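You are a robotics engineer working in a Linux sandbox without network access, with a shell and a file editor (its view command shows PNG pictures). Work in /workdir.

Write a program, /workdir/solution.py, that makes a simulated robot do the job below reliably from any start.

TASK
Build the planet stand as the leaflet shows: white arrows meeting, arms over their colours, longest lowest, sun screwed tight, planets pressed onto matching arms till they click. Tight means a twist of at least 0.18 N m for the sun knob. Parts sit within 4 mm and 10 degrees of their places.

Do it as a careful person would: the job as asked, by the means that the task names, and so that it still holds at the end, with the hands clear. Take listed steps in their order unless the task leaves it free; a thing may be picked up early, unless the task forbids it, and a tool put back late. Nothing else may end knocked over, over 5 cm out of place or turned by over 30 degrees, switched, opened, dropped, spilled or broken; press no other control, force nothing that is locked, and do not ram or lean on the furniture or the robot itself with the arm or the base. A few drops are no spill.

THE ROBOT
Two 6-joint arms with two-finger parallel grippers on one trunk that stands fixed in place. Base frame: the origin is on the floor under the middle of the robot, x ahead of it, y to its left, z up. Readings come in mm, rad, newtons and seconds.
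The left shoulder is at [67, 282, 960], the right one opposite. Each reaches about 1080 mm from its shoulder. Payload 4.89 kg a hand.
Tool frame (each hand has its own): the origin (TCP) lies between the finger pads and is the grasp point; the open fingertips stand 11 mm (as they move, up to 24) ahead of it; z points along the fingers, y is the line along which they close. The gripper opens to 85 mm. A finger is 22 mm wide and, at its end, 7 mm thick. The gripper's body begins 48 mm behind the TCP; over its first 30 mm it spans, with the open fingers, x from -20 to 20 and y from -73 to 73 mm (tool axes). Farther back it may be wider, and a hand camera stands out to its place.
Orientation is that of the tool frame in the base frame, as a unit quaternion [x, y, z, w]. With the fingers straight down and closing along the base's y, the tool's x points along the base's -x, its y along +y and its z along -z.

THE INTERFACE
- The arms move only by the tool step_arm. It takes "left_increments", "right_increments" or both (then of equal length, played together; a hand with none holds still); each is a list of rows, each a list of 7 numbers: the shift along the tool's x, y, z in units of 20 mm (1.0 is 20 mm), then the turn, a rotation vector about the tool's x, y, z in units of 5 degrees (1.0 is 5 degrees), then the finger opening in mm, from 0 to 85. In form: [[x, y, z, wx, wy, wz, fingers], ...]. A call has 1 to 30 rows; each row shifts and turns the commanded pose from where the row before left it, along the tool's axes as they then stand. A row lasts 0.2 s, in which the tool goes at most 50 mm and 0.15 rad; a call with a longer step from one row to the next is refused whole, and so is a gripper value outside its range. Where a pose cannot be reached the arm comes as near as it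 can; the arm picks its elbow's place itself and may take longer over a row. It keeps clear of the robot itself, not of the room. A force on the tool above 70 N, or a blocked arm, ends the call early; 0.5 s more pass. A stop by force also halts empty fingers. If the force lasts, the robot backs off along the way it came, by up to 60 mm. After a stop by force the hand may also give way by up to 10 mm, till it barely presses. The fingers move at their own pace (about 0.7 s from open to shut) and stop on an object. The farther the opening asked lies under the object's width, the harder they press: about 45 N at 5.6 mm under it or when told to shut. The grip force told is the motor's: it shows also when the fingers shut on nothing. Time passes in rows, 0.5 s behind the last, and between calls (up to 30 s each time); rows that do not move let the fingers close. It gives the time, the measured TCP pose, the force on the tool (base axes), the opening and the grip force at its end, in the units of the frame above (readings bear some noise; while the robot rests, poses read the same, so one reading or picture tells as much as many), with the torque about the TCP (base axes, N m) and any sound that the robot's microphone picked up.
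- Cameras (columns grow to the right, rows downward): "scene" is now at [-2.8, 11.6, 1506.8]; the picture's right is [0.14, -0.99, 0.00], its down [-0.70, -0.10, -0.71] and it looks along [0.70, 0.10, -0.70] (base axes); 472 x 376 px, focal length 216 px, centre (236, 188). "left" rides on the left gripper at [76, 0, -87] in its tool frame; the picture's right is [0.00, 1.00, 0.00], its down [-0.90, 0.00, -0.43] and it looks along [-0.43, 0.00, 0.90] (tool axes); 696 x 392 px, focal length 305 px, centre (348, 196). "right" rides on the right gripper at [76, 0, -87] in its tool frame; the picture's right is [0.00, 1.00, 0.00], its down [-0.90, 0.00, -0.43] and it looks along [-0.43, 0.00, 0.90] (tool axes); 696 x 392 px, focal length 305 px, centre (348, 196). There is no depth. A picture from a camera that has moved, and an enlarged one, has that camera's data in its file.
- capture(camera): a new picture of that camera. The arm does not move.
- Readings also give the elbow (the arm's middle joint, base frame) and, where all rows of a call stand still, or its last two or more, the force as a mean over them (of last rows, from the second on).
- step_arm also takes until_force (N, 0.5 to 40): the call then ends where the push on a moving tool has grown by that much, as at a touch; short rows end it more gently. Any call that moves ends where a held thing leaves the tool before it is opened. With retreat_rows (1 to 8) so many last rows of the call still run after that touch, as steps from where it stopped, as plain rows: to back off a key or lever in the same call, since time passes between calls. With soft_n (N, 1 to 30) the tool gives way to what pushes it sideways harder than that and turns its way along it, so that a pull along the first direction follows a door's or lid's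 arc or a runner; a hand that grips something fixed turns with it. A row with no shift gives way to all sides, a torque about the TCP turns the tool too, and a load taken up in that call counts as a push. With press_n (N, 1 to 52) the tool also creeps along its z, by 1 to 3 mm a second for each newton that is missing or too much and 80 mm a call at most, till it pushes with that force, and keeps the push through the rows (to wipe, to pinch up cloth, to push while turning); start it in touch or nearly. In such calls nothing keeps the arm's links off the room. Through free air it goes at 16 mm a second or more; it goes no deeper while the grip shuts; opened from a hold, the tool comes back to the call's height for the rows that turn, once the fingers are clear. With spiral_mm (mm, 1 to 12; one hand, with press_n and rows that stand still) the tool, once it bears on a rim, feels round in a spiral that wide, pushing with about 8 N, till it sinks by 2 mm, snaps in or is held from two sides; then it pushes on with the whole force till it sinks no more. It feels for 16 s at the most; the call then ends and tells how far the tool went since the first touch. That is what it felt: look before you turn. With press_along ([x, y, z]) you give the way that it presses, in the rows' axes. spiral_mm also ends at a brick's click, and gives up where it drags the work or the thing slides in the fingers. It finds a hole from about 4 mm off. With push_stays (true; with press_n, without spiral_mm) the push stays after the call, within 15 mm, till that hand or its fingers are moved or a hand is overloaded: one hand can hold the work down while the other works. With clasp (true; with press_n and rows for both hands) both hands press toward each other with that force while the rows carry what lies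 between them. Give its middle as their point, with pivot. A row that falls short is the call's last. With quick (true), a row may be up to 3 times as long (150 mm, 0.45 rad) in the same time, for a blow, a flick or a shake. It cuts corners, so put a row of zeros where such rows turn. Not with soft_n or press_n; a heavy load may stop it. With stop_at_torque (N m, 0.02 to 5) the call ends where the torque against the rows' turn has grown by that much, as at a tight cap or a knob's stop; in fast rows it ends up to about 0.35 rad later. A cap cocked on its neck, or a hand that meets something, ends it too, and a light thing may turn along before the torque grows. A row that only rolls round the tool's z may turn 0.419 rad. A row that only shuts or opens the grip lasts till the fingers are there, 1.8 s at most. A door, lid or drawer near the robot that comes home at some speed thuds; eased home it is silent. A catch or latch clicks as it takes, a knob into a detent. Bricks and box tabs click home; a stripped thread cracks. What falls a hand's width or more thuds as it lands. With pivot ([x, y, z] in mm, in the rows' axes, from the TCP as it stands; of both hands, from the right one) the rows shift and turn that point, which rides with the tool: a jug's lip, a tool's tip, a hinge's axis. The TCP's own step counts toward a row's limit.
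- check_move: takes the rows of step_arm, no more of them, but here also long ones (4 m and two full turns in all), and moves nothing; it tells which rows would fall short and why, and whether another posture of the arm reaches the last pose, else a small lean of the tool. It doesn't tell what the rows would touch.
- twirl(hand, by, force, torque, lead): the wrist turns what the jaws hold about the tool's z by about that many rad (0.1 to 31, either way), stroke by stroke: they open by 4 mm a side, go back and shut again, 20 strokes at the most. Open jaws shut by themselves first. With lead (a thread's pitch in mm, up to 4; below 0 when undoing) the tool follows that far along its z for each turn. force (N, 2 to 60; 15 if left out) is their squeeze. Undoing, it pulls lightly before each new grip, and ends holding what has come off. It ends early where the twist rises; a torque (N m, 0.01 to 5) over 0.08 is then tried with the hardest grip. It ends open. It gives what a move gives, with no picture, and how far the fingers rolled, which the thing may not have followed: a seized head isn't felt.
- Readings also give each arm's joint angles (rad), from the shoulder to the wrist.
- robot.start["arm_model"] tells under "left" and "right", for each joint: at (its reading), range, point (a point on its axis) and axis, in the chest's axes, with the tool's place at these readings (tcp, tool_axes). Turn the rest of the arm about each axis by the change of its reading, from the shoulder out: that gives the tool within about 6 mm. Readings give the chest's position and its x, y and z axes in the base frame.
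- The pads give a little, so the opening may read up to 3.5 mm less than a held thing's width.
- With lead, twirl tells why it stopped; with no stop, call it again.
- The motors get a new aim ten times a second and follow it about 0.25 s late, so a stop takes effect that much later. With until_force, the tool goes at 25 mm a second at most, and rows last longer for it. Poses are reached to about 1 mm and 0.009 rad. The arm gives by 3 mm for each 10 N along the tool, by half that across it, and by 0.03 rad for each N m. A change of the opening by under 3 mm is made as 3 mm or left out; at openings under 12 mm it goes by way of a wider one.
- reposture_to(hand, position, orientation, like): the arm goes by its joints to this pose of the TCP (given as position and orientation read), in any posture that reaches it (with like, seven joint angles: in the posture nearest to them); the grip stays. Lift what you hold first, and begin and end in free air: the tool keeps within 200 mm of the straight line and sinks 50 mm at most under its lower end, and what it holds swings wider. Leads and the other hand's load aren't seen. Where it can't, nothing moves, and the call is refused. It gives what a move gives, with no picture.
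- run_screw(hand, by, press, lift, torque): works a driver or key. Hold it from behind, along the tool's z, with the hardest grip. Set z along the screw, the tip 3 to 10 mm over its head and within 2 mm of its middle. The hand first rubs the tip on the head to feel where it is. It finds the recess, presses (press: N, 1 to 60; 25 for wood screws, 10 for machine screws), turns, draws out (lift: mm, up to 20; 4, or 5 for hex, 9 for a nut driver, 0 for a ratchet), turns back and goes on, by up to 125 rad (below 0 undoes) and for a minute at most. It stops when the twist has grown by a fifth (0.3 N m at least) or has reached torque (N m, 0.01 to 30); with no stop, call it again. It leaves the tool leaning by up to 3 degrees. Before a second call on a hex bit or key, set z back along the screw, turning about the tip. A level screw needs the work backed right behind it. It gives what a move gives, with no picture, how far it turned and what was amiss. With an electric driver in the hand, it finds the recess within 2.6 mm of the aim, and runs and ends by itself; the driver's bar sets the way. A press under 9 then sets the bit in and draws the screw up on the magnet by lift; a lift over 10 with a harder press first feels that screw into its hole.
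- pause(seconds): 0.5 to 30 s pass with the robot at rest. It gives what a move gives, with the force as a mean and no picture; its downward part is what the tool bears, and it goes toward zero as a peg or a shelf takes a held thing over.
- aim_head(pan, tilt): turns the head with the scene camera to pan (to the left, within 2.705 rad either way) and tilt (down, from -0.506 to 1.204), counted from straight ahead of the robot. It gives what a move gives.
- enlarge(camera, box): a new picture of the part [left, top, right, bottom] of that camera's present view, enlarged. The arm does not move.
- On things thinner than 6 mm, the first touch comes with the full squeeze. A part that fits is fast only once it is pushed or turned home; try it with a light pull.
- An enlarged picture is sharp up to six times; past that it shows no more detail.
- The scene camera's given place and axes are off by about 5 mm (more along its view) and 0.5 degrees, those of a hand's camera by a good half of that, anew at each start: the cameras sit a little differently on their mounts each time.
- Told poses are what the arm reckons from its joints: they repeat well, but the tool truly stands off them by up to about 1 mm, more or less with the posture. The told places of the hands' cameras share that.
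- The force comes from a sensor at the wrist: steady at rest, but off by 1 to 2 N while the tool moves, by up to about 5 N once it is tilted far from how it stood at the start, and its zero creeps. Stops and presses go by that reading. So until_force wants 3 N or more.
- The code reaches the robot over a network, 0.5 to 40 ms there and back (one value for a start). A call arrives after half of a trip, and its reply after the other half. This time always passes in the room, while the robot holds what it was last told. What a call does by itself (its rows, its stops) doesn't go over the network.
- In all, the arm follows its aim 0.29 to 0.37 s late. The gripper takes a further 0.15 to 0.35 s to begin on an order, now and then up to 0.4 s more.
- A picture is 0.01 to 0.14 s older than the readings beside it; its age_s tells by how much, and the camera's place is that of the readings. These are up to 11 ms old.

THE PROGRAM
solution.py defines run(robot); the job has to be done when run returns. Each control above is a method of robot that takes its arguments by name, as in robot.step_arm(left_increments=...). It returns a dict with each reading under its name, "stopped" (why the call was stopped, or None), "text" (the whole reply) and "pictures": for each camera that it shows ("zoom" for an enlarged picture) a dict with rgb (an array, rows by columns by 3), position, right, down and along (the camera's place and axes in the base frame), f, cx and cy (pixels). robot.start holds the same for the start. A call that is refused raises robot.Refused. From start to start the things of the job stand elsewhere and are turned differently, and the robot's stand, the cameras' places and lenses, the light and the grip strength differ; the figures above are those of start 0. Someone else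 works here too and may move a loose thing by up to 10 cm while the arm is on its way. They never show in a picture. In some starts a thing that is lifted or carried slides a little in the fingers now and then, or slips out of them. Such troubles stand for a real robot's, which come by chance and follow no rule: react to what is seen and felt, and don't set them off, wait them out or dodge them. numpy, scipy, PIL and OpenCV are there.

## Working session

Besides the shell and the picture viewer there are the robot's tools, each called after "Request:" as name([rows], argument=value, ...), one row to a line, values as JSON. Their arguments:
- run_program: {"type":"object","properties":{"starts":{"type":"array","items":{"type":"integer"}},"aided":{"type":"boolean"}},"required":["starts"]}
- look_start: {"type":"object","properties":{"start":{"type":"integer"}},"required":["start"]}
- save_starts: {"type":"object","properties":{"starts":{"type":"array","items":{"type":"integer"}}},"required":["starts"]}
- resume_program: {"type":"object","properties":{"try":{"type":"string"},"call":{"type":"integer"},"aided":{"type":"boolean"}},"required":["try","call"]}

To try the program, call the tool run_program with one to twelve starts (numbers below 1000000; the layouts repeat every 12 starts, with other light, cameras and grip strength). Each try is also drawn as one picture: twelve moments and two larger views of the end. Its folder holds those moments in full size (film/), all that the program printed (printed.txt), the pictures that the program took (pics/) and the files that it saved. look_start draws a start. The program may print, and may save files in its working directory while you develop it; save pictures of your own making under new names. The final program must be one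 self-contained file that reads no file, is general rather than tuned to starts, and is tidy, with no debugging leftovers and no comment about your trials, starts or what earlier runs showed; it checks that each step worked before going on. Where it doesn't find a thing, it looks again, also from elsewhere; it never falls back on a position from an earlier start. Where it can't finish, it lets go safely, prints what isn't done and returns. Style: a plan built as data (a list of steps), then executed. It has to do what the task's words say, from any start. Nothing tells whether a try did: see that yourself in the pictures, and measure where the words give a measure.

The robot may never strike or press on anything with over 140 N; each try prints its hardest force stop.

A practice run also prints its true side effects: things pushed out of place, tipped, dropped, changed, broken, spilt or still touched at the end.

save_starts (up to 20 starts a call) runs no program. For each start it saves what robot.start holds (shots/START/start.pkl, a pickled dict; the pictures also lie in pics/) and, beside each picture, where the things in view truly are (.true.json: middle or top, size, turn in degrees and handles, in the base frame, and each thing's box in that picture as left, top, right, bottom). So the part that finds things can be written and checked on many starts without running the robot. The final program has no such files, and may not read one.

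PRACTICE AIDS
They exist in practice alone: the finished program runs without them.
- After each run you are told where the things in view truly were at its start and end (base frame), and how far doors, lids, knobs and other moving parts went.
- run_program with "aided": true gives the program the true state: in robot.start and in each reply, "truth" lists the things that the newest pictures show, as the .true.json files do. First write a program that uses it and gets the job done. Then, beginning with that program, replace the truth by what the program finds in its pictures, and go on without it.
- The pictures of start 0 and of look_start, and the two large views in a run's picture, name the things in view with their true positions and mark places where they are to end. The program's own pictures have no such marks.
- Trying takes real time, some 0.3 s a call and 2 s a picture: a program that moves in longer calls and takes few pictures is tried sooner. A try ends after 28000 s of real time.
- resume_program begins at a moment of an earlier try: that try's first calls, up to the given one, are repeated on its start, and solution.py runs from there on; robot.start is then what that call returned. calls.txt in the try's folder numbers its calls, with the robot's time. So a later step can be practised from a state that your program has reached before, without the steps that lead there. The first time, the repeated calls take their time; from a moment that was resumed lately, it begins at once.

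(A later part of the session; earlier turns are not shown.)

```bash
cd /workdir && cat src/h_plan.py
```

```text
# --------------------------------------------------------------------------
# Choosing grasps, viewpoints and routes
# --------------------------------------------------------------------------

HOVER = 16.0
SLACK = 2.5
DETOURS = ((0, 0), (100, 0), (150, 0), (150, 0.25), (210, 0), (210, 0.25), (260, 0.15), (210, 0.6), (300, 0.4), (300, 1))


@dataclass(eq=False)
class Grasp:
    """The tool's pose in a part's frame, and the way out in the robot's.

    Grasps of one style differ only by a turn about the part's axis.
    """
    pose: np.ndarray
    style: tuple
    cost: float
    way: np.ndarray = None


def corner_grasp(corner, width, azimuth, lean, roll):
    """The grasp that has the pads' lowest corners at this point."""
    axes = leaning(azimuth, lean, roll)
    to_corner = fingertip(width) * axes[:, 2] + 11 * axes[:, 0] * np.sign(axes[:, 0] @ heading(azimuth))
    return Grasp(frame(corner - to_corner, axes), (lean, roll), ((lean - 28) / 25) ** 2)


@lru_cache(maxsize=None)
def ring_grasps(width):
    """The pads' lowest corners take the hub's sides, so that the post passes in front of the hand."""
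    return [corner_grasp(np.interp(lean, (0, 23, 42, 70), (11, 3, 3, -3)) * heading(azimuth) - 4 * UP,
                         width, azimuth, lean, roll)
            for azimuth, lean, roll in product(span(0, 350, 10), (0, 10, 20, 26, 31, 36, 42, 50, 60, 70), (0, 180))]


@lru_cache(maxsize=None)
def bar_grasps(length):
    """The pads take an arm's bar, from any of its four sides, or the boss at its end."""
    from_top = [corner_grasp(np.array([x, 0, -4.0]), BAR_WIDTH, azimuth, lean, roll)
                for x, azimuth, lean, roll in product(span(24, length - 22, 8), (0, 180), (0, 20, 35, 50), (0, 180))]
    return [replace(grasp, pose=turned(grasp.pose, (side, 0, 0), -UP), cost=grasp.cost + grasp.pose[0, 3] / length)
            for grasp in from_top for side in (0, 90, 180, 270)] + \
        [replace(grasp, pose=shifted(grasp.pose, (length, 0, 8.5)), cost=grasp.cost + 1)
         for grasp in ring_grasps(BAR_WIDTH)]


@lru_cache(maxsize=None)
def knob_grasps(width):
    """The ends of the pads take the ball."""
    grasps = []
    for azimuth, lean, roll, twist in product(span(0, 345, 15), span(10, 150, 10), (0, 180), (0, -15, 15, -30, 30)):
        axes = leaning(azimuth, lean, roll + twist)
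        middle = np.array([0, 0, fingertip(width) - 0.28 * width])
        cost = ((lean - 50) / 40) ** 2 + (twist / 40) ** 2
        grasps.append(Grasp(frame(-axes @ middle, axes), (lean, roll + twist), cost))
    return grasps


def grasps_from_above(part, lift=0.0):
    """The grasps that suit the part as it lies, made shallower by the lift."""
    if part.width == BAR_WIDTH:
        grasps, askew = bar_grasps(part.solids[-1].at[0]), 0.5
    else:
        grasps, askew = (knob_grasps if part.knob else ring_grasps)(part.width), 0.3
    upward = part.pose[2, :3]
    return [replace(grasp, pose=shifted(grasp.pose, lift * upward)) if lift else grasp for grasp in grasps
            if upward @ grasp.pose[:3, 2] < -0.45 and abs(upward @ grasp.pose[:3, 1]) < askew]


def gaps(hand, pose, obstacles, shut, opened):
    """For each obstacle, its distance from the fingers and from the rest of the hand and arm."""
    fingers, palm = (body.at(pose) for body in make_hand(round(shut), round(opened)))
    links = hand.arm.links(pose)
    rows = []
    for obstacle in obstacles:
        distances = obstacle.distance(np.vstack([links, pose[:3, 3]]))
        near = [gap_between(body, obstacle) if distances[-1] < reach else reach
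                for body, reach in ((fingers, 90), (palm, 260))]
        rows.append((near[0], min(near[1], distances[:-1].min() - LINK_RADIUS)))
    return np.array(rows)


def arm_fits(hand, pose, obstacles):
    """Whether the arm reaches the pose with its links clear of everything."""
    links = hand.arm.links(pose)
    return hand.arm.strain(pose, 2 * SLACK) < np.inf \
        and min(body.distance(links).min() for body in obstacles) > LINK_RADIUS


def clearance(hand, pose, obstacles, opening):
    """How far the hand, its arm and its load are from everything."""
    least = gaps(hand, pose, obstacles, opening, opening).min()
    if hand.held is None:
        return least
    load = hand.held.at(pose @ hand.held.pose)
    return min(least, *(gap_between(load, obstacle) for obstacle in obstacles))


def awkwardness(hand, pose, part, obstacles, slack=0.0):
    """The cost of having the hand on a part in this pose: infinite where it cannot be."""
    strain = hand.arm.strain(pose, slack) + hand.arm.strain(raised(pose, 40), slack) / 2
    if strain == np.inf:
        return strain
    rest = Body("rest", part.solids[1:], part.pose) if part.solids[1:] else None
    fingers, palm = gaps(hand, pose, obstacles + ([rest] if rest else []), part.width, part.opening).T
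    if fingers.min() < -slack or palm.min() < 3 - slack:
        return np.inf
    return strain + 2 * np.exp(-fingers / 2.5).sum() + 3 * np.exp(-palm / 6).sum()


def way_out(hand, pose, part, obstacles):
    """The way that the hand leaves with a part: up, or backward from under the stand's arms; None if there is none."""
    overhead = [body for body in obstacles
                if body.place[2] > part.place[2] + 8 and body.distance(part.place[None])[0] < 150]

    def passes(shift, body):
        return gap_between(part.at(shifted(part.pose, shift)), body) > 1 \
            and gaps(hand, shifted(pose, shift), [body], part.width, part.opening).min() > 1

    backward = -pose[:3, 2]
    return next((way for way in unit(np.array([UP, UP + backward, backward, backward * (1, 1, 0.3)]))
                 if all(passes(distance * way, body) for distance in (20, 40, 10, 30) for body in overhead)), None)


def cheapest(options, surcharge, effort):
    """Adds a surcharge that is slow to reckon to the cheaper of the options (cost, ...); lists them by the sum."""
    found = []
    for cost, *rest in sorted(options, key=lambda option: option[0]):
        if cost == np.inf or len(found) == effort:
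            break
        cost += surcharge(*rest)
        if cost < np.inf:
            found.append((cost, *rest))
    return sorted(found, key=lambda option: option[0])


def placing(hand, grasp, goal, obstacles, effort=5, slack=0.0):
    """The cost and the tool's pose for bringing a part to its goal; a knob's collar must be in the camera's view."""
    if goal.knob and unit(carry(grasp, CAMERA_MOUNT[:3, 3]))[2] > 0.6:
        return np.inf, None
    poses = [goal.pose @ level((0, 0, 0), spin) @ grasp for spin in ([0] if goal.keyed else span(0, 345, 15))]
    options = [(hand.arm.strain(raised(pose, goal.way + HOVER), slack), pose) for pose in poses]
    found = cheapest(options, lambda pose: awkwardness(hand, pose, goal, obstacles, slack), effort)
    return found[0] if found else (np.inf, None)


def placing_pose(hand, goal, obstacles):
    """The tool's pose for placing the part as it is held, or None; a ring may be let go just short of its seat."""
    short = 0.0 if goal.knob else SLACK
    pose = placing(hand, inverse(hand.held.pose), goal.at(raised(goal.pose, short)), obstacles, 12, SLACK)[1]
    return None if pose is None else raised(pose, -short)


def placing_costs(goal, obstacles):
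    """A function that gives, and remembers, the cost of placing the part with a hand and grasp."""
    known = {}

    def cost(hand, grasp):
        key = (hand, grasp if goal.keyed else grasp.style)
        if key not in known:
            known[key] = placing(hand, grasp.pose, goal, obstacles)[0]
        return known[key]
    return cost


def reaching(hand, part, grasp):
    """The cost of reaching a part, which grows on the other arm's side."""
    over = -np.sign(hand.arm.shoulder[1]) * part.place[1]
    return np.inf if over > 330 else max(over, 0) / 300 + hand.arm.strain(part.pose @ grasp)


def no_cost(hand, grasp):
    return 0.0


def choose_grasp(part, hands, obstacles, shunned, onward=no_cost, lift=0.0):
    """The cost, hand and grasp that are best for picking the part up, given the cost of going on with it.

    Closing the fingers along a shunned direction costs extra.
    """
    def surcharge(hand, grasp):
        cost = onward(hand, grasp)
        return cost if cost == np.inf else cost + awkwardness(hand, part.pose @ grasp.pose, part, obstacles)

    def dislike(grasp):
        return 3 * sum(abs(direction @ part.pose[:3, :3] @ grasp.pose[:3, 1]) > 0.92 for direction in shunned)

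    options = [(grasp.cost + dislike(grasp) + reaching(hand, part, grasp.pose), hand, grasp)
               for hand in hands for grasp in grasps_from_above(part, lift)]
    for cost, hand, grasp in cheapest(options, surcharge, 40):
        way = way_out(hand, part.pose @ grasp.pose, part, obstacles)
        if way is not None:
            return cost, hand, replace(grasp, way=way)
    return np.inf, None, None


def resting_axes(hand):
    """How to lay the held part down: a ring level, a knob with its collar low, as nearly as the hand allows."""
    axes = (hand.picked_at @ hand.held.pose)[:3, :3]
    for angle in np.linspace(max(tilt_of(axes) - 85 * hand.held.knob, 0), 0, 19):
        rotation = turn(angle * unit(swing(axes[:, 2], UP)))
        _, closing, pointing = rotation[2] @ hand.picked_at[:3, :3]
        if abs(closing) < 0.72 and pointing < -0.3:
            break
    return rotation @ axes


def resting_poses(hand, bench):
    """The held part turned every way on clear places of the tray; each with its cost."""
    others = [body for body in bench.obstacles() if body not in (bench.table, bench.tray)]
    part = hand.held.at(frame(axes=resting_axes(hand)))
    fingers, palm = (body.at(part.pose @ inverse(hand.held.pose))
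                     for body in make_hand(round(part.width), round(part.opening)))
    height = -min(body.points()[:, 2].min() + sunk for body, sunk in ((part, 0), (fingers, 1), (palm, 0)))
    places = carry(bench.tray.pose, grid(span(-360, 360, 30), span(-130, 130, 26), height))
    for yaw in span(0, 340, 20):
        laid = turned(part.pose, yaw * UP)
        points = places[:, None] + carry(laid, part.skin[::len(part.skin) // 40])
        room = np.min([body.distance(points).min(1) for body in others], axis=0)
        inside = bench.tray.distance(points * (1, 1, 0) + (bench.floor - 4) * UP).max(1) < -3.9
        for place, free in zip(places[inside & (room > 12)], room[inside & (room > 12)]):
            yield 3 * np.exp(-free / 20) + abs(place[0] - bench.tray.place[0] + 40) / 200, part.at(shifted(laid, place))


def laying_pose(hand, hands, bench, onward):
    """The tool's pose for laying the held part where a hand can go on with it, or anywhere clear, or where it was."""
    grasp, obstacles = inverse(hand.held.pose), bench.obstacles()
    options = [(cost + reaching(hand, laid, grasp), laid) for cost, laid in resting_poses(hand, bench)]
    options = [option for option in options if option[0] < np.inf]
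    if not options:
        return hand.picked_at
    sequels = cheapest([(next_grasp.cost, taker, next_grasp) for taker in hands
                        for next_grasp in grasps_from_above(options[0][1])], onward, 60)[:12:2]
    relays = [(cost + later + 2 * reaching(taker, laid, next_grasp.pose), laid, taker, next_grasp.pose)
              for cost, laid in options for later, taker, next_grasp in sequels]

    def laying(laid):
        return awkwardness(hand, laid.pose @ grasp, laid, obstacles, 2 * SLACK)

    def relaying(laid, taker, next_grasp):
        cost = laying(laid)
        return cost if cost == np.inf else cost + awkwardness(taker, laid.pose @ next_grasp, laid, obstacles)

    found = cheapest(sorted(relays, key=lambda relay: relay[0])[:600], relaying, 20) or cheapest(options, laying, 10)
    return found[0][1].pose @ grasp if found else hand.picked_at


def viewpoint(hand, point, obstacles, screens, distance, shunned=()):
    """A free pose from which the hand's camera sees the point obliquely, past the screens and not along shunned rays."""
    options, now = [], hand.arm.posture(hand.pose)[0]
    for far, azimuth, lean, roll in product((1, 1.25, 1.6), span(0, 330, 30), (0, 15, 30, 45), span(0, 315, 45)):
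        axes = leaning(azimuth, lean, roll)
        ray = axes @ CAMERA_MOUNT[:3, 2]
        if 0.72 < -ray[2] < 0.95 and all(ray @ other < 0.93 for other in shunned):
            pose = frame(point - far * distance * ray - axes @ CAMERA_MOUNT[:3, 3], axes)
            turning = np.linalg.norm(hand.arm.posture(pose)[0] - now)
            options.append((hand.arm.strain(pose) + 2 * far + ray[2] + lean / 60 + turning / 400, pose, ray))
    for cost, pose, ray in sorted(options, key=lambda option: option[0]):
        line = point - np.outer(span(35, distance, 5), ray)
        if cost < np.inf and min(body.distance(line).min() for body in screens) > 15 \
                and clearance(hand, pose, obstacles, WIDE_OPEN) > 25:
            return pose
    return None


def sighting_poses(hand, above, tip, obstacles, screens):
    """Two free poses near the one above a tip from which the camera sees it past the held part, the nearer last."""
    aside = unit(above[:3, 1] * (1, 1, 0))
    stub = np.vstack([tip + around(4.5, -depth, 8) for depth in (0, 4, 8, 12)])
    carried = [*make_hand(round(hand.width), round(hand.width)), hand.held]
    options = []
    for offset in product((0, -22, 22, -50, 50, -105, 105), (0, -25, 25), (0, 15, 40)):
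        pose = shifted(above, offset @ np.array([np.cross(aside, UP), aside, UP]))
        local = carry(inverse(pose @ CAMERA_MOUNT), stub)
        shown = np.all(abs(local[:, :2]) * HAND_FOCAL < local[:, 2:] * (HAND_PICTURE / 2 - 12), axis=1)
        shown &= ~hidden(stub, carry(pose, CAMERA_MOUNT[:3, 3]), [body.at(pose @ body.pose) for body in carried] + screens)
        if shown.mean() > 0.4:
            options.append((np.linalg.norm(offset) / 200 - shown.mean() + hand.arm.strain(pose, SLACK) / 5, pose))
    poses = []
    for cost, pose in sorted(options, key=lambda option: option[0]):
        if cost < np.inf and len(poses) < 2 and all(np.linalg.norm(pose - other) > 35 for other in poses) \
                and clearance(hand, pose, obstacles, hand.width) > 6:
            poses.append(pose)
    return sorted(poses, key=lambda pose: -np.linalg.norm(pose - above))


def free_round(hand, pose, sun, obstacles):
    """Whether the hand has room to be in this pose on its way round the sun."""
    return hand.arm.strain(pose) + hand.arm.strain(raised(pose, 40)) / 2 < 1.1 \
        and gaps(hand, pose, obstacles, sun.width, sun.opening).min() > 6


def free_turn(hand, sun, way, obstacles):
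    """By how many degrees, up to 60, the hand can go round the sun this way (1 is counter-clockwise)."""
    return next((angle - 10 for angle in span(10, 60, 10)
                 if not free_round(hand, turned(hand.pose, way * angle * UP, sun.place), sun, obstacles)), 60.0)


def widest_sweep(hand, sun, obstacles):
    """The longest free way round the sun in degrees, and the tool's pose at its clockwise end."""
    sweeps = []
    for (lean, roll), grasp in {grasp.style: grasp for grasp in knob_grasps(sun.width)}.items():
        if 30 <= lean <= 80 and roll in (0, 180):
            poses = [level(sun.place, spin) @ grasp.pose for spin in span(0, 350, 10)]
            free = [free_round(hand, pose, sun, obstacles) for pose in poses] * 2
            sweeps += [(10.0 * (free[first:first + 25] + [False]).index(False) - 10, pose)
                       for first, pose in enumerate(poses)]
    return max(sweeps, key=lambda sweep: sweep[0])


def ways(hand, target, floor):
    """Ways to the target, as corner poses: on low for a share of the way, with or without turning, then up and over."""
    start, home = hand.pose, np.array([600, 0.4 * hand.arm.shoulder[1], 0])
    start_pan, end_pan = (hand.arm.posture(pose)[0][0] for pose in (start, target))

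    def lifted(pose, height, back):
        return shifted(pose, max(floor + height - pose[2, 3], 0) * UP + back * (home - pose[:3, 3]) * (1, 1, 0))

    for share, (model, pan) in product((0, 0.35, 0.6), ((start, start_pan), (target, end_pan))):
        low = frame(start[:3, 3] + share * (target - start)[:3, 3] * (1, 1, 0),
                    turn((start_pan + share * (end_pan - start_pan) - pan) * UP) @ model[:3, :3])
        for detour in DETOURS:
            for rise in (lifted(low, *detour), low)[:1 + (detour[0] > 0)]:
                yield start, low, rise, lifted(target, *detour), target


def route(hand, target, bench):
    """Poses that lead to the target through free air, in short steps if it is narrow.

    A part is carried slowly, and as low and as far from the table's front edge as there is room for.
    """
    ends, opening, obstacles = (hand.pose, target), max(hand.opening, hand.width), bench.obstacles()
    end_gaps = [clearance(hand, pose, obstacles, opening) for pose in ends]
    leeway = next((leeway for leeway in (4, 8, 14) if hand.arm.strain(hand.pose, leeway - 1) < np.inf), 25)
    known = {}

    def free(pose, margin):
        if pose.tobytes() not in known:
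            reached = hand.arm.strain(pose, leeway) < np.inf
            known[pose.tobytes()] = clearance(hand, pose, obstacles, opening) if reached else -np.inf
        needed = min(margin, *(min(0.7 * gap, gap - 1) + 0.15 * np.linalg.norm(pose[:3, 3] - end[:3, 3])
                               + 0.1 * np.linalg.norm(turn_between(pose, end)) for gap, end in zip(end_gaps, ends)))
        return known[pose.tobytes()] > needed

    def cost(poses):
        x, _, z = np.transpose([pose[:3, 3] for pose in poses])
        hazard = np.maximum(z - bench.floor - 70, 0) + np.maximum(bench.tray.place[0] - 90 - x, 0)
        return len(poses) + (hand.held is not None) * hazard.sum() / 15

    for margin, step in ((15, 30 if hand.held is None else 20), (4, 12)):
        options = [[pose for start, end in zip(corners, corners[1:]) if not np.allclose(start, end)
                    for pose in hand.arm.blend(start, end, step)] for corners in ways(hand, target, bench.floor)]
        for poses in sorted(options, key=cost):
            order = sorted(range(len(poses)), key=lambda index: (poses[index].tobytes() not in known, index % 4))
            if all(free(poses[index], margin) for index in order):
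                return poses
    return None
```

```bash
cd /workdir && cat src/i_work.py
```

```text
# --------------------------------------------------------------------------
# Finding, fetching and setting down
# --------------------------------------------------------------------------

ROUGH_FIT, FAIR_FIT, GOOD_FIT, SURE_FIT = 0.2, 0.33, 0.45, 0.65


def extent(part):
    return np.ptp(part.skin, axis=0).max()


def middle_of(part):
    return carry(part.pose, (part.skin.min(0) + part.skin.max(0)) / 2)


def close_ups(hand, part):
    """An enlarged picture of a knob or a ring's hub, and for a long part the whole picture too."""
    if part.knob:
        return [hand.look(middle_of(part), extent(part) + 22)]
    return [hand.look(part.place, part.width + 24)] + ([hand.look()] if part.keyed else [])


class Worker:
    """The two hands, of which one is busy while the other is parked, and what is known of the bench.

    failed_grips holds the directions along which the fingers have closed in vain since they last took something.
    """

    def __init__(self, robot, parts):
        self.robot = robot
        self.hands = [Hand(robot, side) for side in ("left", "right")]
        self.bench = Bench()
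        self.wanted = list(parts)
        self.scene_correction = np.eye(4)
        self.busy = None
        self.failed_grips = []

    # Moving

    def parking(self, hand):
        return frame((400, np.sign(hand.arm.shoulder[1]) * 410, self.bench.floor + 340 if self.bench.tray else 1090),
                     DOWN)

    def travel(self, hand, target):
        if self.busy not in (None, hand):
            self.park()
        self.busy = hand
        if np.linalg.norm(hand.pose[:3, 3] - target[:3, 3]) < 3 and np.linalg.norm(turn_between(hand.pose, target)) < 2:
            return
        poses = route(hand, target, self.bench)
        if poses is None and hand.arm.strain(raised(hand.pose, 40), 4) < np.inf:
            hand.shift(40 * UP, until_force=8)
            poses = route(hand, target, self.bench)
        if poses is None:
            raise Trouble("no free way for the arm")
        stopped = hand.follow(poses)
        hand.check_grip()
        if stopped or np.linalg.norm(hand.pose[:3, 3] - target[:3, 3]) > 20:
            raise Trouble("the arm did not get there")
        hand.settle(target, 2.5)

    def park(self):
        if self.busy is not None:
            self.travel(self.busy, self.parking(self.busy))
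            self.busy = None

    def go_and_look(self, point, distance, subject=(), shunned=()):
        """Takes a hand to where it sees the point, hidden by nothing but the subject; returns that hand."""
        obstacles = self.bench.obstacles()
        screens = [body for body in obstacles if all(body.pose is not part.pose for part in subject)]
        for hand in sorted(self.hands, key=lambda hand: np.linalg.norm(point - hand.arm.shoulder)):
            pose = viewpoint(hand, point, obstacles, screens, distance, shunned)
            if pose is not None:
                self.travel(hand, pose)
                hand.grip(WIDE_OPEN)
                return hand
        raise NoViewpoint("no place to look from")

    # Finding

    def get_ready(self):
        """Parks the hands, checks the cameras and finds what is on the table."""
        bench = self.bench
        for hand in self.hands:
            hand.follow(hand.arm.blend(hand.pose, self.parking(hand)))
            hand.rest()
            hand.calibrate()
        for pan, tilt in ((0.05, 0.74), (0.35, 0.74), (-0.25, 0.74), (0.05, 0.9), (0.05, 0.6)):
            self.robot.aim_head(pan=pan, tilt=tilt)
            first = survey_picture(self.robot, np.eye(4))
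            seen = spot_base(first, (875, 0, USUAL_TABLE_HEIGHT + BASE_HEIGHT), (325, 500))
            if seen is not None:
                break
        else:
            raise Trouble("the base is not to be seen")
        bench.base = seen
        bench.find_fixtures(first, seen)
        if not self.measure_base():
            raise Trouble("the base cannot be made out")
        self.park()
        view = survey_picture(self.robot, np.eye(4))
        shift = bench.base.place - fit_stand(bench.base, [view], (9, 9, 9, 0, 0, 0))[0].place
        first.pose = view.pose = shifted(view.told, shift)
        self.scene_correction = inverse(view.told) @ view.pose
        bench.find_fixtures(first, seen.at(level((*(seen.place + shift)[:2], bench.base.place[2]))))
        self.survey(view)

    def measure_base(self):
        """Measures the base from close by; tells whether that worked."""
        bench, shunned = self.bench, []
        for _ in range(4):
            hand = self.go_and_look(bench.base.place + 60 * UP, 260, bench.stand(), shunned)
            wide = hand.look()
            shunned.append(wide.pose[:3, 2])
            base = spot_base(wide, bench.base.place, (130, 130), bench.tray)
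            if base is None:
                continue
            rings = [part.at(base.pose @ inverse(bench.base.pose) @ part.pose) for part in bench.built]
            views = [wide, *(hand.look(carry(base.pose, point), size)
                             for point, size in (((0, 0, HEX_HEIGHT), 50), ((0, 80, 0), 70)))]
            base, share = fit_stand(base, views, (2, 2, 2, 0, 0, 1), rings)
            if share > GOOD_FIT and arrow_contrast(base, views[2]) > 0.5:
                bench.move_base(base)
                return True
        return False

    def survey(self, view=None):
        """Looks the table over with the scene camera."""
        self.park()
        view = view or survey_picture(self.robot, self.scene_correction)
        view.blockers = [body for hand in self.hands for body in hand.bodies()]
        self.bench.loose = self.bench.spot_parts(view, self.wanted)

    def wanted_part(self, name):
        return next(part for part in self.wanted if part.name == name)

    def search_round(self, name):
        """Looks for a part with the hands' cameras, place by place."""
        bench, part = self.bench, self.wanted_part(name)
        for place in ((0, -190, 0), (0, 110, 0), (250, -60, 0), (-250, -60, 0), (470, 0, 0), (-470, 0, 0)):
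            with suppress(Trouble):
                hand = self.go_and_look(carry(bench.tray.pose, place), 330, [bench.base, *bench.stand(), *bench.loose])
                larger = [other for other in bench.loose if size_rank(other) <= size_rank(part)]
                found = bench.spot_parts(hand.look(), [part], larger)
                bench.loose += found
                if found:
                    yield

    def searches(self, name):
        """Looks ever more thoroughly for a part, pausing whenever there may be something new."""
        yield
        for _ in range(2):
            self.survey()
            yield
        yield from self.search_round(name)
        self.bench.phantoms = []

    def easiest(self, name):
        """The loose part of this name that has most room round it, or None."""
        def room(part):
            return min(body.distance(part.place[None])[0] for body in (self.bench.base, *self.bench.loose)
                       if body is not part)
        return max((part for part in self.bench.loose if part.name == name), key=room, default=None)

    def locate(self, part):
        """Measures a loose part from close by; None if it is not there."""
        bench, shunned, best, least = self.bench, [], None, GOOD_FIT
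        while len(shunned) < 3 and least < SURE_FIT:
            try:
                hand = self.go_and_look(middle_of(part) if part.keyed else part.place, 200, [part], shunned)
            except NoViewpoint:
                break
            wide = hand.look()
            spotted = bench.look_round(wide, part)
            guess = spotted or part
            close = hand.look(middle_of(guess) if guess.keyed else guess.place, extent(guess) + 36)
            others = [other for other in bench.loose if other is not part and other.distance(guess.place[None])[0] < 60]
            seen, share = fit_lying(guess, close, bench.levels(guess), others)
            if share > (least if spotted else SURE_FIT):
                best, least = seen, share
            if shunned and not spotted:
                break
            shunned.append(wide.pose[:3, 2])
        bench.update(part, best)
        if best is None:
            bench.phantoms.append(part)
        return best

    def find(self, name):
        for _ in self.searches(name):
            part = self.easiest(name)
            part = part and self.locate(part)
            if part is not None:
                return part
        raise Trouble(f"the {name} is not to be found")

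    def inspect(self, goal):
        """Looks whether a part that is not lying about sits on its post or peg."""
        bench = self.bench
        bench.perched = []
        hand = self.go_and_look(goal.place + goal.way / 2 * UP, 230, bench.stand())
        view = hand.look(goal.place + goal.way / 2 * UP, goal.way + goal.width + 30)
        fits = [fit(goal.at(raised(goal.pose, height)), [view], (1, 1, 2, 3, 3, 2 * goal.keyed), bench.stand())
                for height in span(0, goal.way, 5)]
        seen, share = max(fits, key=lambda found: found[1] * (found[0].place[2] > goal.place[2] - 3))
        if share > SURE_FIT and np.linalg.norm(seen.place[:2] - goal.place[:2]) < 4:
            bench.perched = [seen]

    def surroundings(self, part):
        """All but the part, with what it lies on lowered till it just bears it."""
        supports = self.bench.supports()
        sunk = np.clip(min(gap_between(part, support) for support in supports), -5, 0)
        return [body.at(raised(body.pose, sunk)) if body in supports else body for body in self.bench.obstacles(part)]

    # Holding

    def close_in(self, hand, part, grasp, way=UP):
        """Brings the open fingers round a part against the way out; returns the part as seen from just before."""
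        hand.opening = part.opening
        self.travel(hand, shifted(part.pose @ grasp, 40 * way))
        flat = not part.knob and tilt_of(part.pose) < 1
        spread = (1.5, 1.5, 0.15, 0.1, 0.1, part.keyed) if flat else (1.5, 1.5, 1.5, 2, 2, part.keyed)
        seen, share = fit(part, close_ups(hand, part), spread, self.bench.built + [self.bench.post])
        if share < (ROUGH_FIT if part.leeway else GOOD_FIT) or np.linalg.norm(seen.place - part.place) > 6 + part.leeway:
            raise Trouble(f"the {part.name} has moved")
        target = shifted(part.pose @ grasp, seen.place - part.place)
        hand.settle(shifted(target, 14 * way), 1.0)
        if hand.move(target, 4, until_force=5):
            if (hand.pose - target)[:3, 3] @ way > 2.5 + part.leeway:
                hand.shift(20 * way)
                raise Trouble(f"the fingers met something at the {part.name}")
            hand.shift(0.8 * way)
        return seen

    def take_hold(self, hand, part, grasp):
        self.failed_grips.append((part.pose @ grasp.pose)[:3, 1])
        seen = self.close_in(hand, part, grasp.pose, grasp.way)
        hand.grip(SHUT)
        hand.held, hand.picked_at = seen.at(inverse(hand.pose) @ seen.pose), hand.pose
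        hand.held.pose[1, 3] = inverse(grasp.pose)[1, 3]
        self.bench.update(part, None)
        self.bench.perched = []
        hand.check_grip()

    def pick_up(self, hand, part, grasp):
        self.take_hold(hand, part, grasp)
        hand.shift(40 * grasp.way, 10)
        self.check_hold(hand)
        self.failed_grips = []

    def check_hold(self, hand):
        """Measures how the part sits in the fingers."""
        hand.check_grip()
        load = hand.load
        views = close_ups(hand, load)
        spreads = ((1, 1, 0.3, 0.4, 0.4, 1) if load.keyed else (1, 1, 1, 4, 4, 0),
                   (2, 2, 2, 5, 5, 3 * load.keyed), (4, 4, 4, 12, 12, 5 * load.keyed))
        seen, share = fit_widening(load, views, spreads, self.bench.stand())
        if share > (FAIR_FIT if np.linalg.norm(seen.place - load.place) < 1.5 else GOOD_FIT):
            hand.held = seen.at(CAMERA_MOUNT @ inverse(views[0].told) @ seen.pose)
        elif not load.leeway:
            raise Trouble(f"the {load.name} is not properly in the hand")

    def let_go(self, hand, rise=40):
        part = hand.load
        hand.held = None
        hand.grip(part.opening)
        hand.shift(rise * UP)
        return part

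    def set_down(self, hand, goal):
        """Lays the held part on the tray; the goal's own part is placed and turned to suit the way there."""
        own = hand.held.name == goal.name and not hand.held.leeway
        target = laying_pose(hand, self.hands, self.bench, placing_costs(goal, self.bench.obstacles()) if own else no_cost)
        self.travel(hand, raised(target, 30))
        hand.move(raised(target, -8), 5, until_force=4)
        hand.check_grip()
        laid = self.let_go(hand)
        self.bench.update(None, self.wanted_part(laid.name).at(laid.pose))

    def put_back(self, hand):
        """Lowers the held part till it touches, if possible where it was taken, and lets go."""
        with suppress(Trouble):
            self.travel(hand, raised(hand.picked_at, 40))
        if hand.held is not None:
            hand.shift((self.bench.floor - hand.load.place[2]) * UP, 8, until_force=4)
            self.let_go(hand)

    def lay_aside(self, part, goal):
        """Takes a part in any grasp, however shallow or rough, and lays it on a clear place; tells whether there was one."""
        obstacles = self.surroundings(part)
        holds = [part, makeshift(part)][::-1 if len(self.failed_grips) % 3 == 2 else 1]
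        for lift, hold in product((0, 2, 3.5), dict.fromkeys(holds)):
            _, hand, grasp = choose_grasp(hold, self.hands, obstacles, self.failed_grips, lift=lift)
            if hand is not None:
                self.pick_up(hand, hold, grasp)
                self.set_down(hand, goal)
                return True
        return False

    def make_room(self, part, goal):
        """Lays aside the nearest of the part's neighbours that can be grasped."""
        others = [other for other in self.bench.loose if other is not part and gap_between(other, part) < 30]
        for other in sorted(others, key=lambda other: gap_between(other, part)):
            other = self.locate(other) if other in self.bench.loose else None
            if other is not None and self.lay_aside(other, goal):
                return
        raise Trouble(f"the {part.name} cannot be grasped where it lies")

    def fetch(self, goal):
        """Takes the part in a grasp that will do for its goal, laying it down on the way if need be."""
        for relays in range(6):
            part = self.find(goal.name)
            obstacles = self.surroundings(part)
            cost, hand, grasp = choose_grasp(part, self.hands, obstacles, self.failed_grips,
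                                             placing_costs(goal, obstacles))
            if cost < 9 + 3 * relays and len(self.failed_grips) < 2:
                self.pick_up(hand, part, grasp)
                if placing_pose(hand, goal, self.bench.obstacles()) is not None:
                    return hand
                self.set_down(hand, goal)
            elif not self.lay_aside(part, goal):
                self.make_room(part, goal)
        raise Trouble(f"no grasp takes the {goal.name} to its place")

    def take_perched(self, goal):
        """Takes hold of the part that sits on its post or peg."""
        part = self.bench.perched[0]
        obstacles = self.bench.obstacles(part)

        def onward(hand, grasp):
            return awkwardness(hand, shifted(part.pose, goal.place - part.place) @ grasp.pose, goal, obstacles)

        _, hand, grasp = choose_grasp(part, self.hands, obstacles, self.failed_grips, onward)
        if hand is None:
            raise Trouble(f"the {part.name} cannot be grasped where it sits")
        self.take_hold(hand, part, grasp)
        return hand
```

```bash
cd /workdir && cat src/j_steps.py; cat dev/hooks.py; cat dev/build.py
```

```text
# --------------------------------------------------------------------------
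# Putting parts in place
# --------------------------------------------------------------------------

GIVE = np.array([0.15, 0.15, 0.35])
CLICK_FORCES = (14, 19, 24, 30)
SNUG_TWIST, TIGHT_TWIST, TWIST_NOISE = 0.12, 0.2, 0.07
FIRM_STROKES = (30.0, 14.0, 22.0)
POST_SPREADS = ((1.2, 1.2, 0.5, 0, 0, 0), (2, 2, 2, 0, 0, 0))
ARM_SPREADS = ((0.8, 0.8, 1, 0, 1, 2.5), (1.5, 1.5, 2, 0, 1.5, 3.5))


def above(hand, goal):
    """How far the held part is above its goal."""
    return hand.load.place[2] - goal.place[2]


def tool_for(hand, goal):
    """The tool's pose with which the held part would be at its goal."""
    load = hand.load
    axes = goal.pose[:3, :3] if goal.keyed else turn(swing(load.pose[:3, 2], goal.pose[:3, 2])) @ load.pose[:3, :3]
    return frame(goal.place, axes) @ inverse(hand.held.pose)


def ease(hand):
    """Gives way to what pushes the hand."""
    hand.shift(GIVE * (hand.feel() - hand.zero))


def line_up(worker, hand, goal, holder_name):
    """Brings the held part over the post or peg that is to take it; returns the goal as measured from there."""
    bench = worker.bench
    holder = next(body for body in bench.stand() if body.name == holder_name)
    pose = placing_pose(hand, goal, bench.obstacles())
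    if pose is None:
        raise Trouble(f"the {goal.name} cannot be put in place as it is held")
    tip = goal.place + (goal.way - goal.depth) * UP
    screens, views = [part for part in bench.built if part is not holder], []
    for stop in sighting_poses(hand, raised(pose, goal.way + HOVER), tip, bench.obstacles(), screens):
        worker.travel(hand, stop)
        views.append(hand.look(tip - 4 * UP, 44))
        views[-1].blockers.append(hand.load)
    spreads = POST_SPREADS if holder_name == "post" else ARM_SPREADS
    seen, share = fit_widening(holder, views, spreads, screens)
    if share < FAIR_FIT:
        raise Trouble(f"the {holder.name} is not where it should be")
    shift = carry(seen.pose @ inverse(holder.pose), tip) - tip
    goal = goal.at(shifted(goal.pose, shift))
    worker.travel(hand, raised(shifted(pose, shift), goal.way + HOVER))
    worker.check_hold(hand)
    if placing_pose(hand, goal, bench.obstacles()) is None:
        raise Trouble(f"the {goal.name} has slid in the fingers")
    hand.settle(raised(tool_for(hand, goal), goal.way + 4), 0.4)
    return goal


def levelled(hand, goal):
    """The tool's pose that sets a tipped part straight, a little toward its raised side, which is where it is caught."""
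    load = hand.load
    aside = -unit(load.pose[:3, 2] * (1, 1, 0)) * min(tilt_of(load.pose) / 6, 0.8)
    return tool_for(hand, goal.at(frame(load.place + aside, goal.pose[:3, :3])))


def slide_to(worker, hand, goal, height):
    """Moves a part along its post to a height above its goal; where it binds, eases and levels it."""
    way = np.sign(height - above(hand, goal) + 1e-6) if height else -1
    for _ in range(8):
        hand.shift((height - above(hand, goal) + 3 * way) * UP, 5, until_force=6)
        hand.check_grip()
        if way * (height - above(hand, goal)) < 3 + SLACK:
            return
        ease(hand)
        worker.check_hold(hand)
        pose = levelled(hand, goal)
        if arm_fits(hand, raised(pose, min(height - above(hand, goal), 0)), worker.bench.obstacles()):
            hand.move(pose)
        elif way < 0:
            break
    raise Trouble(f"the {goal.name} binds")


def slide_on(worker, hand, goal):
    """Takes a ring down the post till it bears on what is below."""
    hand.zero = hand.feel()
    slide_to(worker, hand, goal, 0)
    if above(hand, goal) < -6:
        raise Trouble(f"the {goal.name} has gone down past its place")
    worker.let_go(hand, goal.way + 25)


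def lower_knob(hand, goal):
    """Lowers a knob till it bears inside its bore, feeling round for the bore if the tip misses it."""
    hand.zero = hand.feel()
    hand.shift(-(above(hand, goal) + 2) * UP, 2, until_force=4)
    hand.press(5)
    if above(hand, goal) > goal.way - 2:
        hand.press(6, 3, spiral_mm=5)
    hand.check_grip()


def is_fast(hand):
    """Tries the held part with a light pull."""
    start = hand.pose[2, 3]
    hand.shift(6.5 * UP, 2)
    hand.check_grip()
    if hand.pose[2, 3] > start + 1.5:
        return False
    hand.shift(-4 * UP)
    return True


def press_on(worker, hand, goal):
    """Presses a planet onto its peg, harder and harder till it clicks."""
    hand.heard = ""
    lower_knob(hand, goal)
    if above(hand, goal) > goal.way - 2 and "snap" not in hand.heard:
        raise Trouble(f"the {goal.name} does not find its peg")
    for force in CLICK_FORCES:
        if "snap" not in hand.heard:
            hand.press(force, 6)
    hand.check_grip()
    ease(hand)
    if "snap" not in hand.heard and not is_fast(hand):
        raise Trouble(f"the {goal.name} has not clicked")
    worker.let_go(hand)


def go_round(hand, pose, axis, first, last):
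    """Takes the tool round an upright axis from one angle to another, both counted from the pose."""
    angles = np.linspace(first, last, int(abs(last - first) / 8) + 2)
    hand.follow([turned(pose, angle * UP, axis) for angle in angles[1:]])


def catch_thread(hand, goal, obstacles):
    """Sets the sun on the post and turns it till the thread holds it."""
    go_round(hand, hand.pose, goal.place, 0, free_turn(hand, goal, 1, obstacles))
    hand.settle(raised(tool_for(hand, goal), goal.way + 3), 0.4)
    lower_knob(hand, goal)
    go_round(hand, hand.pose, hand.load.place, 0, -free_turn(hand, goal, -1, obstacles))
    if not is_fast(hand):
        raise Trouble("the thread has not caught the sun")


def stroke(hand, end, sun, angle, squeeze):
    """Goes back with open fingers and turns the sun clockwise by the angle; returns the twist that it then took."""
    go_round(hand, end, sun.place, 0, angle)
    hand.settle(turned(end, angle * UP, sun.place), 1.0)
    if hand.squeeze > IDLE_SQUEEZE:
        raise Trouble("the sun has moved")
    hand.grip(max(sun.width - squeeze, SHUT))
    if not hand.pinches(sun):
        raise Trouble("the sun is not between the fingers")
    go_round(hand, end, sun.place, angle, 0)
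    twist = hand.twist(sun.place)
    hand.grip(sun.opening)
    return twist - hand.twist(sun.place)


def is_tight(twists):
    """Whether the last firm stroke and another took enough twist beyond doubt, or many did so on the whole."""
    sure = [twist > TIGHT_TWIST + TWIST_NOISE for twist in twists]
    return sum(sure) > 1 and sure[-1] or len(twists) > 8 and min(np.mean(twists), twists[-1]) > TIGHT_TWIST


def screw_on(worker, hand, goal):
    """Runs the sun down in long, light strokes and tightens it in short, firm ones, which the hand's give limits."""
    bench = worker.bench
    obstacles = bench.obstacles()
    snug = above(hand, goal) < goal.way and is_fast(hand)
    if not snug:
        catch_thread(hand, goal, obstacles)
    sun = goal.at(level(worker.let_go(hand).place))
    bench.perched = [sun]
    sweep, end = widest_sweep(hand, sun, obstacles)
    if sweep < max(FIRM_STROKES):
        raise Trouble("no room to turn the sun")
    sun = worker.close_in(hand, sun, inverse(sun.pose) @ end)
    end, height, twists = hand.pose, sun.place[2] - goal.place[2], []
    while not is_tight(twists):
        if height < -4:
            raise Trouble("the sun does not get tight")
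        angle = FIRM_STROKES[len(twists) % len(FIRM_STROKES)] if snug else sweep
        twist = stroke(hand, end, sun, angle, 4 + 2 * len(twists))
        twists = twists + [twist] if snug else []
        snug = twist > SNUG_TWIST * (1 - snug / 2) or height < -1.5
        drop = THREAD_PITCH * angle / 360
        end, height = raised(end, -drop if height > 0 else 0), height - drop
    hand.shift(40 * UP)
    bench.perched = []


# --------------------------------------------------------------------------
# The plan
# --------------------------------------------------------------------------

ATTEMPTS = 10
FARTHEST_FIRST = ("orange", "green", "grey", "red", "blue")


@dataclass
class Step:
    """A part, posed in the base's frame, what takes it, and how it is put there."""
    part: Part
    holder: str
    put: Callable


def make_plan():
    def placed(part, place, way, yaw=0.0):
        return replace(part, pose=level(place, yaw), way=way)

    def ring(part, underside, yaw=0.0):
        return Step(placed(part, (underside + part.depth) * UP, POST_HEIGHT - underside, yaw), "post", slide_on)

    plan, planets = [ring(make_dial(), 0)], {}
    for index, colour in enumerate(sorted(ARM_LENGTHS, key=ARM_LENGTHS.get, reverse=True)):
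        arm = ring(make_arm(colour), 13 + 20 * index, SECTORS[colour])
        plan += [arm, ring(make_spacer(), 23 + 20 * index)]
        planet = make_planet(colour)
        place = carry(arm.part.pose, (ARM_LENGTHS[colour], 0, BOSS_TOP + planet.depth))
        planets[colour] = Step(placed(planet, place, PEG_TOP - BOSS_TOP), arm.part.name, press_on)
    sun = make_sun()
    plan.append(Step(placed(sun, (HEX_HEIGHT + sun.depth) * UP, POST_HEIGHT - HEX_HEIGHT), "post", screw_on))
    return plan + [planets[colour] for colour in FARTHEST_FIRST]


def get_clear(worker, hand, goal):
    """Lifts the hand out of the work, and lays down what it still holds."""
    hand.rest(3)
    with suppress(Trouble):
        hand.check_grip()
    on_axis = hand.held is not None and np.linalg.norm(hand.load.place[:2] - goal.place[:2]) < 12
    if on_axis and above(hand, goal) < goal.way + 8:
        try:
            slide_to(worker, hand, goal, goal.way + HOVER)
        except Trouble:
            hand.held = None
    if hand.held is None and hand.squeeze > IDLE_SQUEEZE:
        hand.grip(min(hand.width + FINGER_PLAY, WIDE_OPEN))
    hand.shift(np.clip(worker.bench.floor + 230 - hand.pose[2, 3], 0, 160 if on_axis else 50) * UP, until_force=12)
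    if hand.held is not None:
        with suppress(Trouble):
            worker.check_hold(hand)
    if hand.held is not None:
        worker.set_down(hand, goal)


def recover(worker, goal):
    """After a trouble: leaves the busy hand empty and clear of the work."""
    hand = worker.busy
    if hand is None:
        return
    for _ in range(3):
        with suppress(Trouble):
            get_clear(worker, hand, goal)
            return
    worker.put_back(hand)


def take_stock(worker, step):
    """Before a new attempt: measures the base again and looks whether a lost part is on its post or peg."""
    bench, name = worker.bench, step.part.name
    worker.measure_base()
    if sum(part.name == name for part in bench.loose) < sum(part.name == name for part in worker.wanted):
        worker.inspect(step.part.at(bench.base.pose @ step.part.pose))


def carry_out(worker, step):
    """Tries a step till it is done; tells whether it is."""
    bench = worker.bench
    bench.perched, worker.failed_grips = [], []
    for attempt in range(ATTEMPTS):
        try:
            if attempt:
                take_stock(worker, step)
            goal = step.part.at(bench.base.pose @ step.part.pose)
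            if bench.perched:
                step.put(worker, worker.take_perched(goal), goal)
            else:
                hand = worker.fetch(goal)
                step.put(worker, hand, line_up(worker, hand, goal, step.holder))
            bench.built.append(goal)
            worker.wanted.remove(step.part)
            return True
        except Trouble as trouble:
            print(f"{step.part.name}: {trouble}")
        recover(worker, step.part.at(bench.base.pose @ step.part.pose))
    return False


def run(robot):
    plan = make_plan()
    worker = Worker(robot, [step.part for step in plan])
    try:
        worker.get_ready()
        for step in plan:
            if not carry_out(worker, step) and step.holder == "post":
                break
        worker.park()
    except Trouble as trouble:
        print(trouble)
    print("Not done: " + ", ".join(part.name for part in worker.wanted) if worker.wanted else "The stand is built.")


# ===== development hooks =====
import pickle, io, base64, time as _time, traceback, builtins, os, sys
np.set_printoptions(precision=2, suppress=True, linewidth=200)
_LOG = open("log.txt", "w") if not globals().get("OFFLINE") else sys.stdout
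_S = {"n": 0, "fit": 0, "t": 0}
def log(*a):
    _LOG.write(" ".join(map(str, a)) + "\n"); _LOG.flush()
def print(*a):
    log(f"## [{_S['n']}]", *a); builtins.print(f"[{_S['n']} {_S['t']:.0f}s]", *a)
class _Robot:
    def __init__(s, r): s._r = r; s.start = r.start; s.Refused = r.Refused
    def __getattr__(s, name):
        f = getattr(s._r, name)
        def call(**k):
            if name == "step_arm" and CONFIG.get("drops"):
                names = [fr.name for fr in traceback.extract_stack()]; rng = _S.setdefault("rng", np.random.default_rng(int(abs(sum(s.start["right_position"])) * 10) + CONFIG.get("seed", 0)))
                if "pick_up" in names: _S["fresh"] = True
                elif "travel" in names and _S.pop("fresh", False):
                    rows = k.get("left_increments") or k.get("right_increments")
                    if rows[0][6] == 0 and len(rows) > 6 and rng.random() < CONFIG["drops"]:
                        i = rng.integers(0, min(len(rows) - 5, 16)); del rows[i + 7:]; log("   TEST DROP at row", i)
                        for row in rows[i:i + 5]: row[6] = _S["w"] + 14
                        rows += [[0] * 7] * 3; _S["cut"] = True
            r = f(**k)
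            if _S.pop("cut", False): r["stopped"] = r["stopped"] or "test drop"
            _S["n"] += 1; _S["t"] = r.get("time_s", _S["t"])
            if name in ("capture", "enlarge", "aim_head"): return r
            if not globals().get("OFFLINE"):
                with open("ft.txt", "a") as g:
                    for q in ("left", "right"): g.write(" ".join(map(str, [_S["n"], r["time_s"], int(q == "right"), *r[q + "_position"], *r[q + "_orientation"], *r[q + "_contact_force"], *r[q + "_ft_torque"], r[q + "_width"]])) + "\n")
            h = k.get("hand") or ("left" if "left_increments" in k else "right")
            rows = k.get(h + "_increments", []); _S["w"] = r[h + "_width"]
            known = ("stopped", "text", "time_s", "pictures", "truth", "chest position", "chest axes", "head pan, tilt")
            extra = {a: b for a, b in r.items() if a not in known and not a.startswith(("left", "right", "stopped"))}
            who = "<".join(fr.name for fr in traceback.extract_stack()[-2:-7:-1] if fr.name not in ("send", "follow", "move", "carry_out", "run", "<module>", "wrapped_"))
            log(f"{_S['n']} {r['time_s']:.0f}s {h[0]} {who} n={len(rows)}", {a: b for a, b in k.items() if "increments" not in a and a != "press_along"} or "", *r[h + "_position"], "F", *r[h + "_contact_force"], "T", *r[h + "_ft_torque"], "w", r[h + "_width"], r[h + "_grasp_force"], (r["stopped"] or "").replace("the force on the tool changed by as much as was asked", "FORCE")[:70].split(";")[0], extra or "")
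            return r
        return call
def _over(view, bodies, others=()):
    im = np.ascontiguousarray(view.rgb[:, :, ::-1].astype(np.uint8))
    for b in bodies:
        for q in visible_edges(b, view, others)[1]: cv2.circle(im, tuple(np.round(q * 16).astype(int)), 8, (0, 255, 0), -1, cv2.LINE_AA, 4)
    return im
class _P(pickle.Pickler):
    def persistent_id(s, o):
        if isinstance(o, _Robot): return "ROBOT"
        if isinstance(o, type) and globals().get(o.__name__) is o and o.__name__ not in ("Rotation",): return o.__name__
    def reducer_override(s, o):
        if isinstance(o, View): return _view, ({k: (v.astype(np.uint8) if k == "rgb" else v) for k, v in vars(o).items() if k != "tones"},)
        return NotImplemented
_view = dict
def _dump(o, f):
    with open(f, "wb") as g: _P(g).dump(o)
def _load(data, robot=None):
    u = pickle.Unpickler(io.BytesIO(data)); u.persistent_load = lambda n: robot if n == "ROBOT" else globals()[n]
    return u.load()
def _shown(fn):
    def wrapped_(body, views, *a, **k):
        depth = _S.get("depth", 0); _S["depth"] = depth + 1
        try: res = fn(body, views, *a, **k)
        finally: _S["depth"] = depth
        if depth == 0 and not globals().get("OFFLINE"):
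            b, q = res; _S["fit"] += 1; who = traceback.extract_stack()[-2].name
            log(f"   fit{_S['fit']} {who} {b.name} q={q:.2f} at", b.place, "d", b.place - body.place, "rot", turn_between(body.pose, b.pose), f"tilt {tilt_of(b.pose):.1f} yaw {bearing(b.pose[:3, 0]):.1f}")
            os.makedirs("fits", exist_ok=True); others = a[-1] if a and isinstance(a[-1], list) else ()
            cv2.imwrite(f"fits/{_S['fit']:03d}_{who}_{b.name.replace(' ', '_')}.jpg", _over(views[0] if isinstance(views, list) else views, [b], others))
            if b.name != "tray": _dump((fn.__name__, body, views, a, res), f"fits/{_S['fit']:03d}.pkl")
        return res
    return wrapped_
fit, fit_lying, fit_stand, fit_widening = _shown(fit), _shown(fit_lying), _shown(fit_stand), _shown(fit_widening)
_choose = choose_grasp
def choose_grasp(part, offers, obstacles, *a, **k):
    t = _time.process_time(); r = _choose(part, offers, obstacles, *a, **k)
    log("   grasp", part.name, round(r[0], 2), r[1] and r[1].side, r[2] and tuple(map(int, r[2].style)), f"{_time.process_time() - t:.1f}s"); return r
_spot = Bench.spot_parts
def _spot_parts(s, view, parts, *a):
    r = _spot(s, view, parts, *a); log("   spotted", len(r), "of", len(parts), "missing", [p.name for p in parts if sum(q.name == p.name for q in r) < sum(q.name == p.name for q in parts)])
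    if not globals().get("OFFLINE"):
        cv2.imwrite(f"survey{_S['n']}.jpg", _over(view, [*r, s.base, s.tray, *[b for b in s.room if b.name != 'wall']])); _dump((s, view, parts), f"survey{_S['n']}.pkl")
    return r
Bench.spot_parts = _spot_parts
_round = Bench.look_round
def _look_round(s, view, part):
    if not globals().get("OFFLINE"): _dump((s, view, part), f"round{_S['n']}.pkl")
    return _round(s, view, part)
Bench.look_round = _look_round
_stroke = stroke
def stroke(*a):
    r = _stroke(*a); log(f"   stroke {a[3]:.0f} sq {a[4]} twist {r:.2f}"); return r
_slide = slide_to
def slide_to(worker, hand, goal, height):
    _slide(worker, hand, goal, height); log("   slid", goal.name, hand.load.place - goal.place)
_carry_out, _run, _plan = carry_out, run, make_plan
def carry_out(worker, step):
    k = [i for i, s in enumerate(_S["plan"]) if s is step][0]
    log(f"==== step {k} {step.part.name} call {_S['n']} time {_S['t']}"); _dump((worker, _S["n"], [s.part for s in _S["plan"]]), f"state{k}.pkl")
    if CONFIG.get("steps") is not None and k not in CONFIG["steps"]: return True
    return _carry_out(worker, step)
_ready = Worker.get_ready
def _get_ready(s):
    _ready(s); log("   base", s.bench.base.place, round(bearing(s.bench.base.pose[:3, 0]), 1), "tray", s.bench.tray.place, [b.name for b in s.bench.room])
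Worker.get_ready = _get_ready
def make_plan():
    _S["plan"] = _plan(); return _S["plan"]
def run(robot):
    robot = _Robot(robot)
    try:
        if "cases" in CONFIG:
            CONFIG["state"], CONFIG["from"] = CONFIG["cases"][min(CONFIG["cases"], key=lambda t: abs(t - robot.start["time_s"]))]
        if "state" in CONFIG:
            worker, _S["n"], parts = _load(base64.b64decode(CONFIG["state"]), robot); plan = make_plan()
            worker.wanted = [s.part for s, p in zip(plan, parts) if p in worker.wanted]
            new = {s.part.name: s.part for s in plan}
            worker.bench.loose = [new[p.name].at(p.pose) for p in worker.bench.loose]
            worker.bench.built = [replace(new[p.name], pose=p.pose, way=p.way) for p in worker.bench.built]
            worker.bench.base = make_base().at(worker.bench.base.pose)
            robot.start = {**robot.start, "arm_model": pickle.loads(base64.b64decode(CONFIG["model"])), "chest position": [0, 0, 960]}; fresh = Worker(robot, [])
            for o, f in ((worker, fresh), (worker.bench, fresh.bench), *zip(worker.hands, fresh.hands)):
                for a, b in vars(f).items(): vars(o).setdefault(a, b)
            if "cases" in CONFIG:
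                for h in worker.hands: h.reply, h.held = robot.start, None; h.opening = round(h.width)
                worker.busy = max(worker.hands, key=lambda h: h.pose[0, 3]); worker.bench.loose = []
                carry_out(worker, plan[CONFIG["from"]]); worker.park(); raise SystemExit
            if "script" in CONFIG: exec(CONFIG["script"], dict(globals(), worker=worker, plan=plan, robot=robot)); return
            for step in plan[CONFIG["from"]:]:
                if not carry_out(worker, step): break
            worker.park()
        else: _run(robot)
    except SystemExit: pass
    except Exception: log(traceback.format_exc()); print('CRASH', traceback.format_exc()[-100:])
    log("==== end", _S["n"], _S["t"])
import sys,glob,base64,argparse,pickle,io,re
p=argparse.ArgumentParser(); p.add_argument('--final',action='store_true'); p.add_argument('--steps'); p.add_argument('--resume',nargs=2); p.add_argument('--script'); p.add_argument('--drops',type=float); p.add_argument('--cases',nargs='*'); a=p.parse_args()
src=''.join(open(f).read() for f in sorted(glob.glob('/workdir/src/*.py')))
if not a.final:
    C={}
    if a.drops: C['drops']=a.drops
    if a.steps: C['steps']=eval('['+a.steps+']')
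    if a.resume:
        run,k=a.resume; C['state']=base64.b64encode(open(f'/workdir/runs/{run}/state{k}.pkl','rb').read()).decode(); C['from']=int(k) if k.isdigit() else 0
        C['model']=base64.b64encode(pickle.dumps(pickle.load(open('/workdir/shots/0/start.pkl','rb'))['arm_model'])).decode()
        print([l for l in open(f'/workdir/runs/{run}/log.txt') if l.startswith(f'==== step {k} ')])
    if a.cases:
        C['cases']={}; C['model']=base64.b64encode(pickle.dumps(pickle.load(open('/workdir/shots/0/start.pkl','rb'))['arm_model'])).decode()
        for c in a.cases:
            run,k,*n=c.split(':'); L=[l.split() for l in open(f'/workdir/runs/{run}/log.txt') if re.match(r'\d+ \d+s ',l)]
            l=[l for l in L if not n or int(l[0])<=int(n[0])][-1]; print(run,'call',l[0],l[1])
            C['cases'][float(l[1][:-1])]=(base64.b64encode(open(f'/workdir/runs/{run}/state{k}.pkl','rb').read()).decode(),int(k))
    if a.script: C['script']=open(a.script).read()
    src+=f'\n\nCONFIG={C!r}\n'+open('/workdir/dev/hooks.py').read()
compile(src,'solution.py','exec'); open('/workdir/solution.py','w').write(src); print(len(src.splitlines()),'lines')
```

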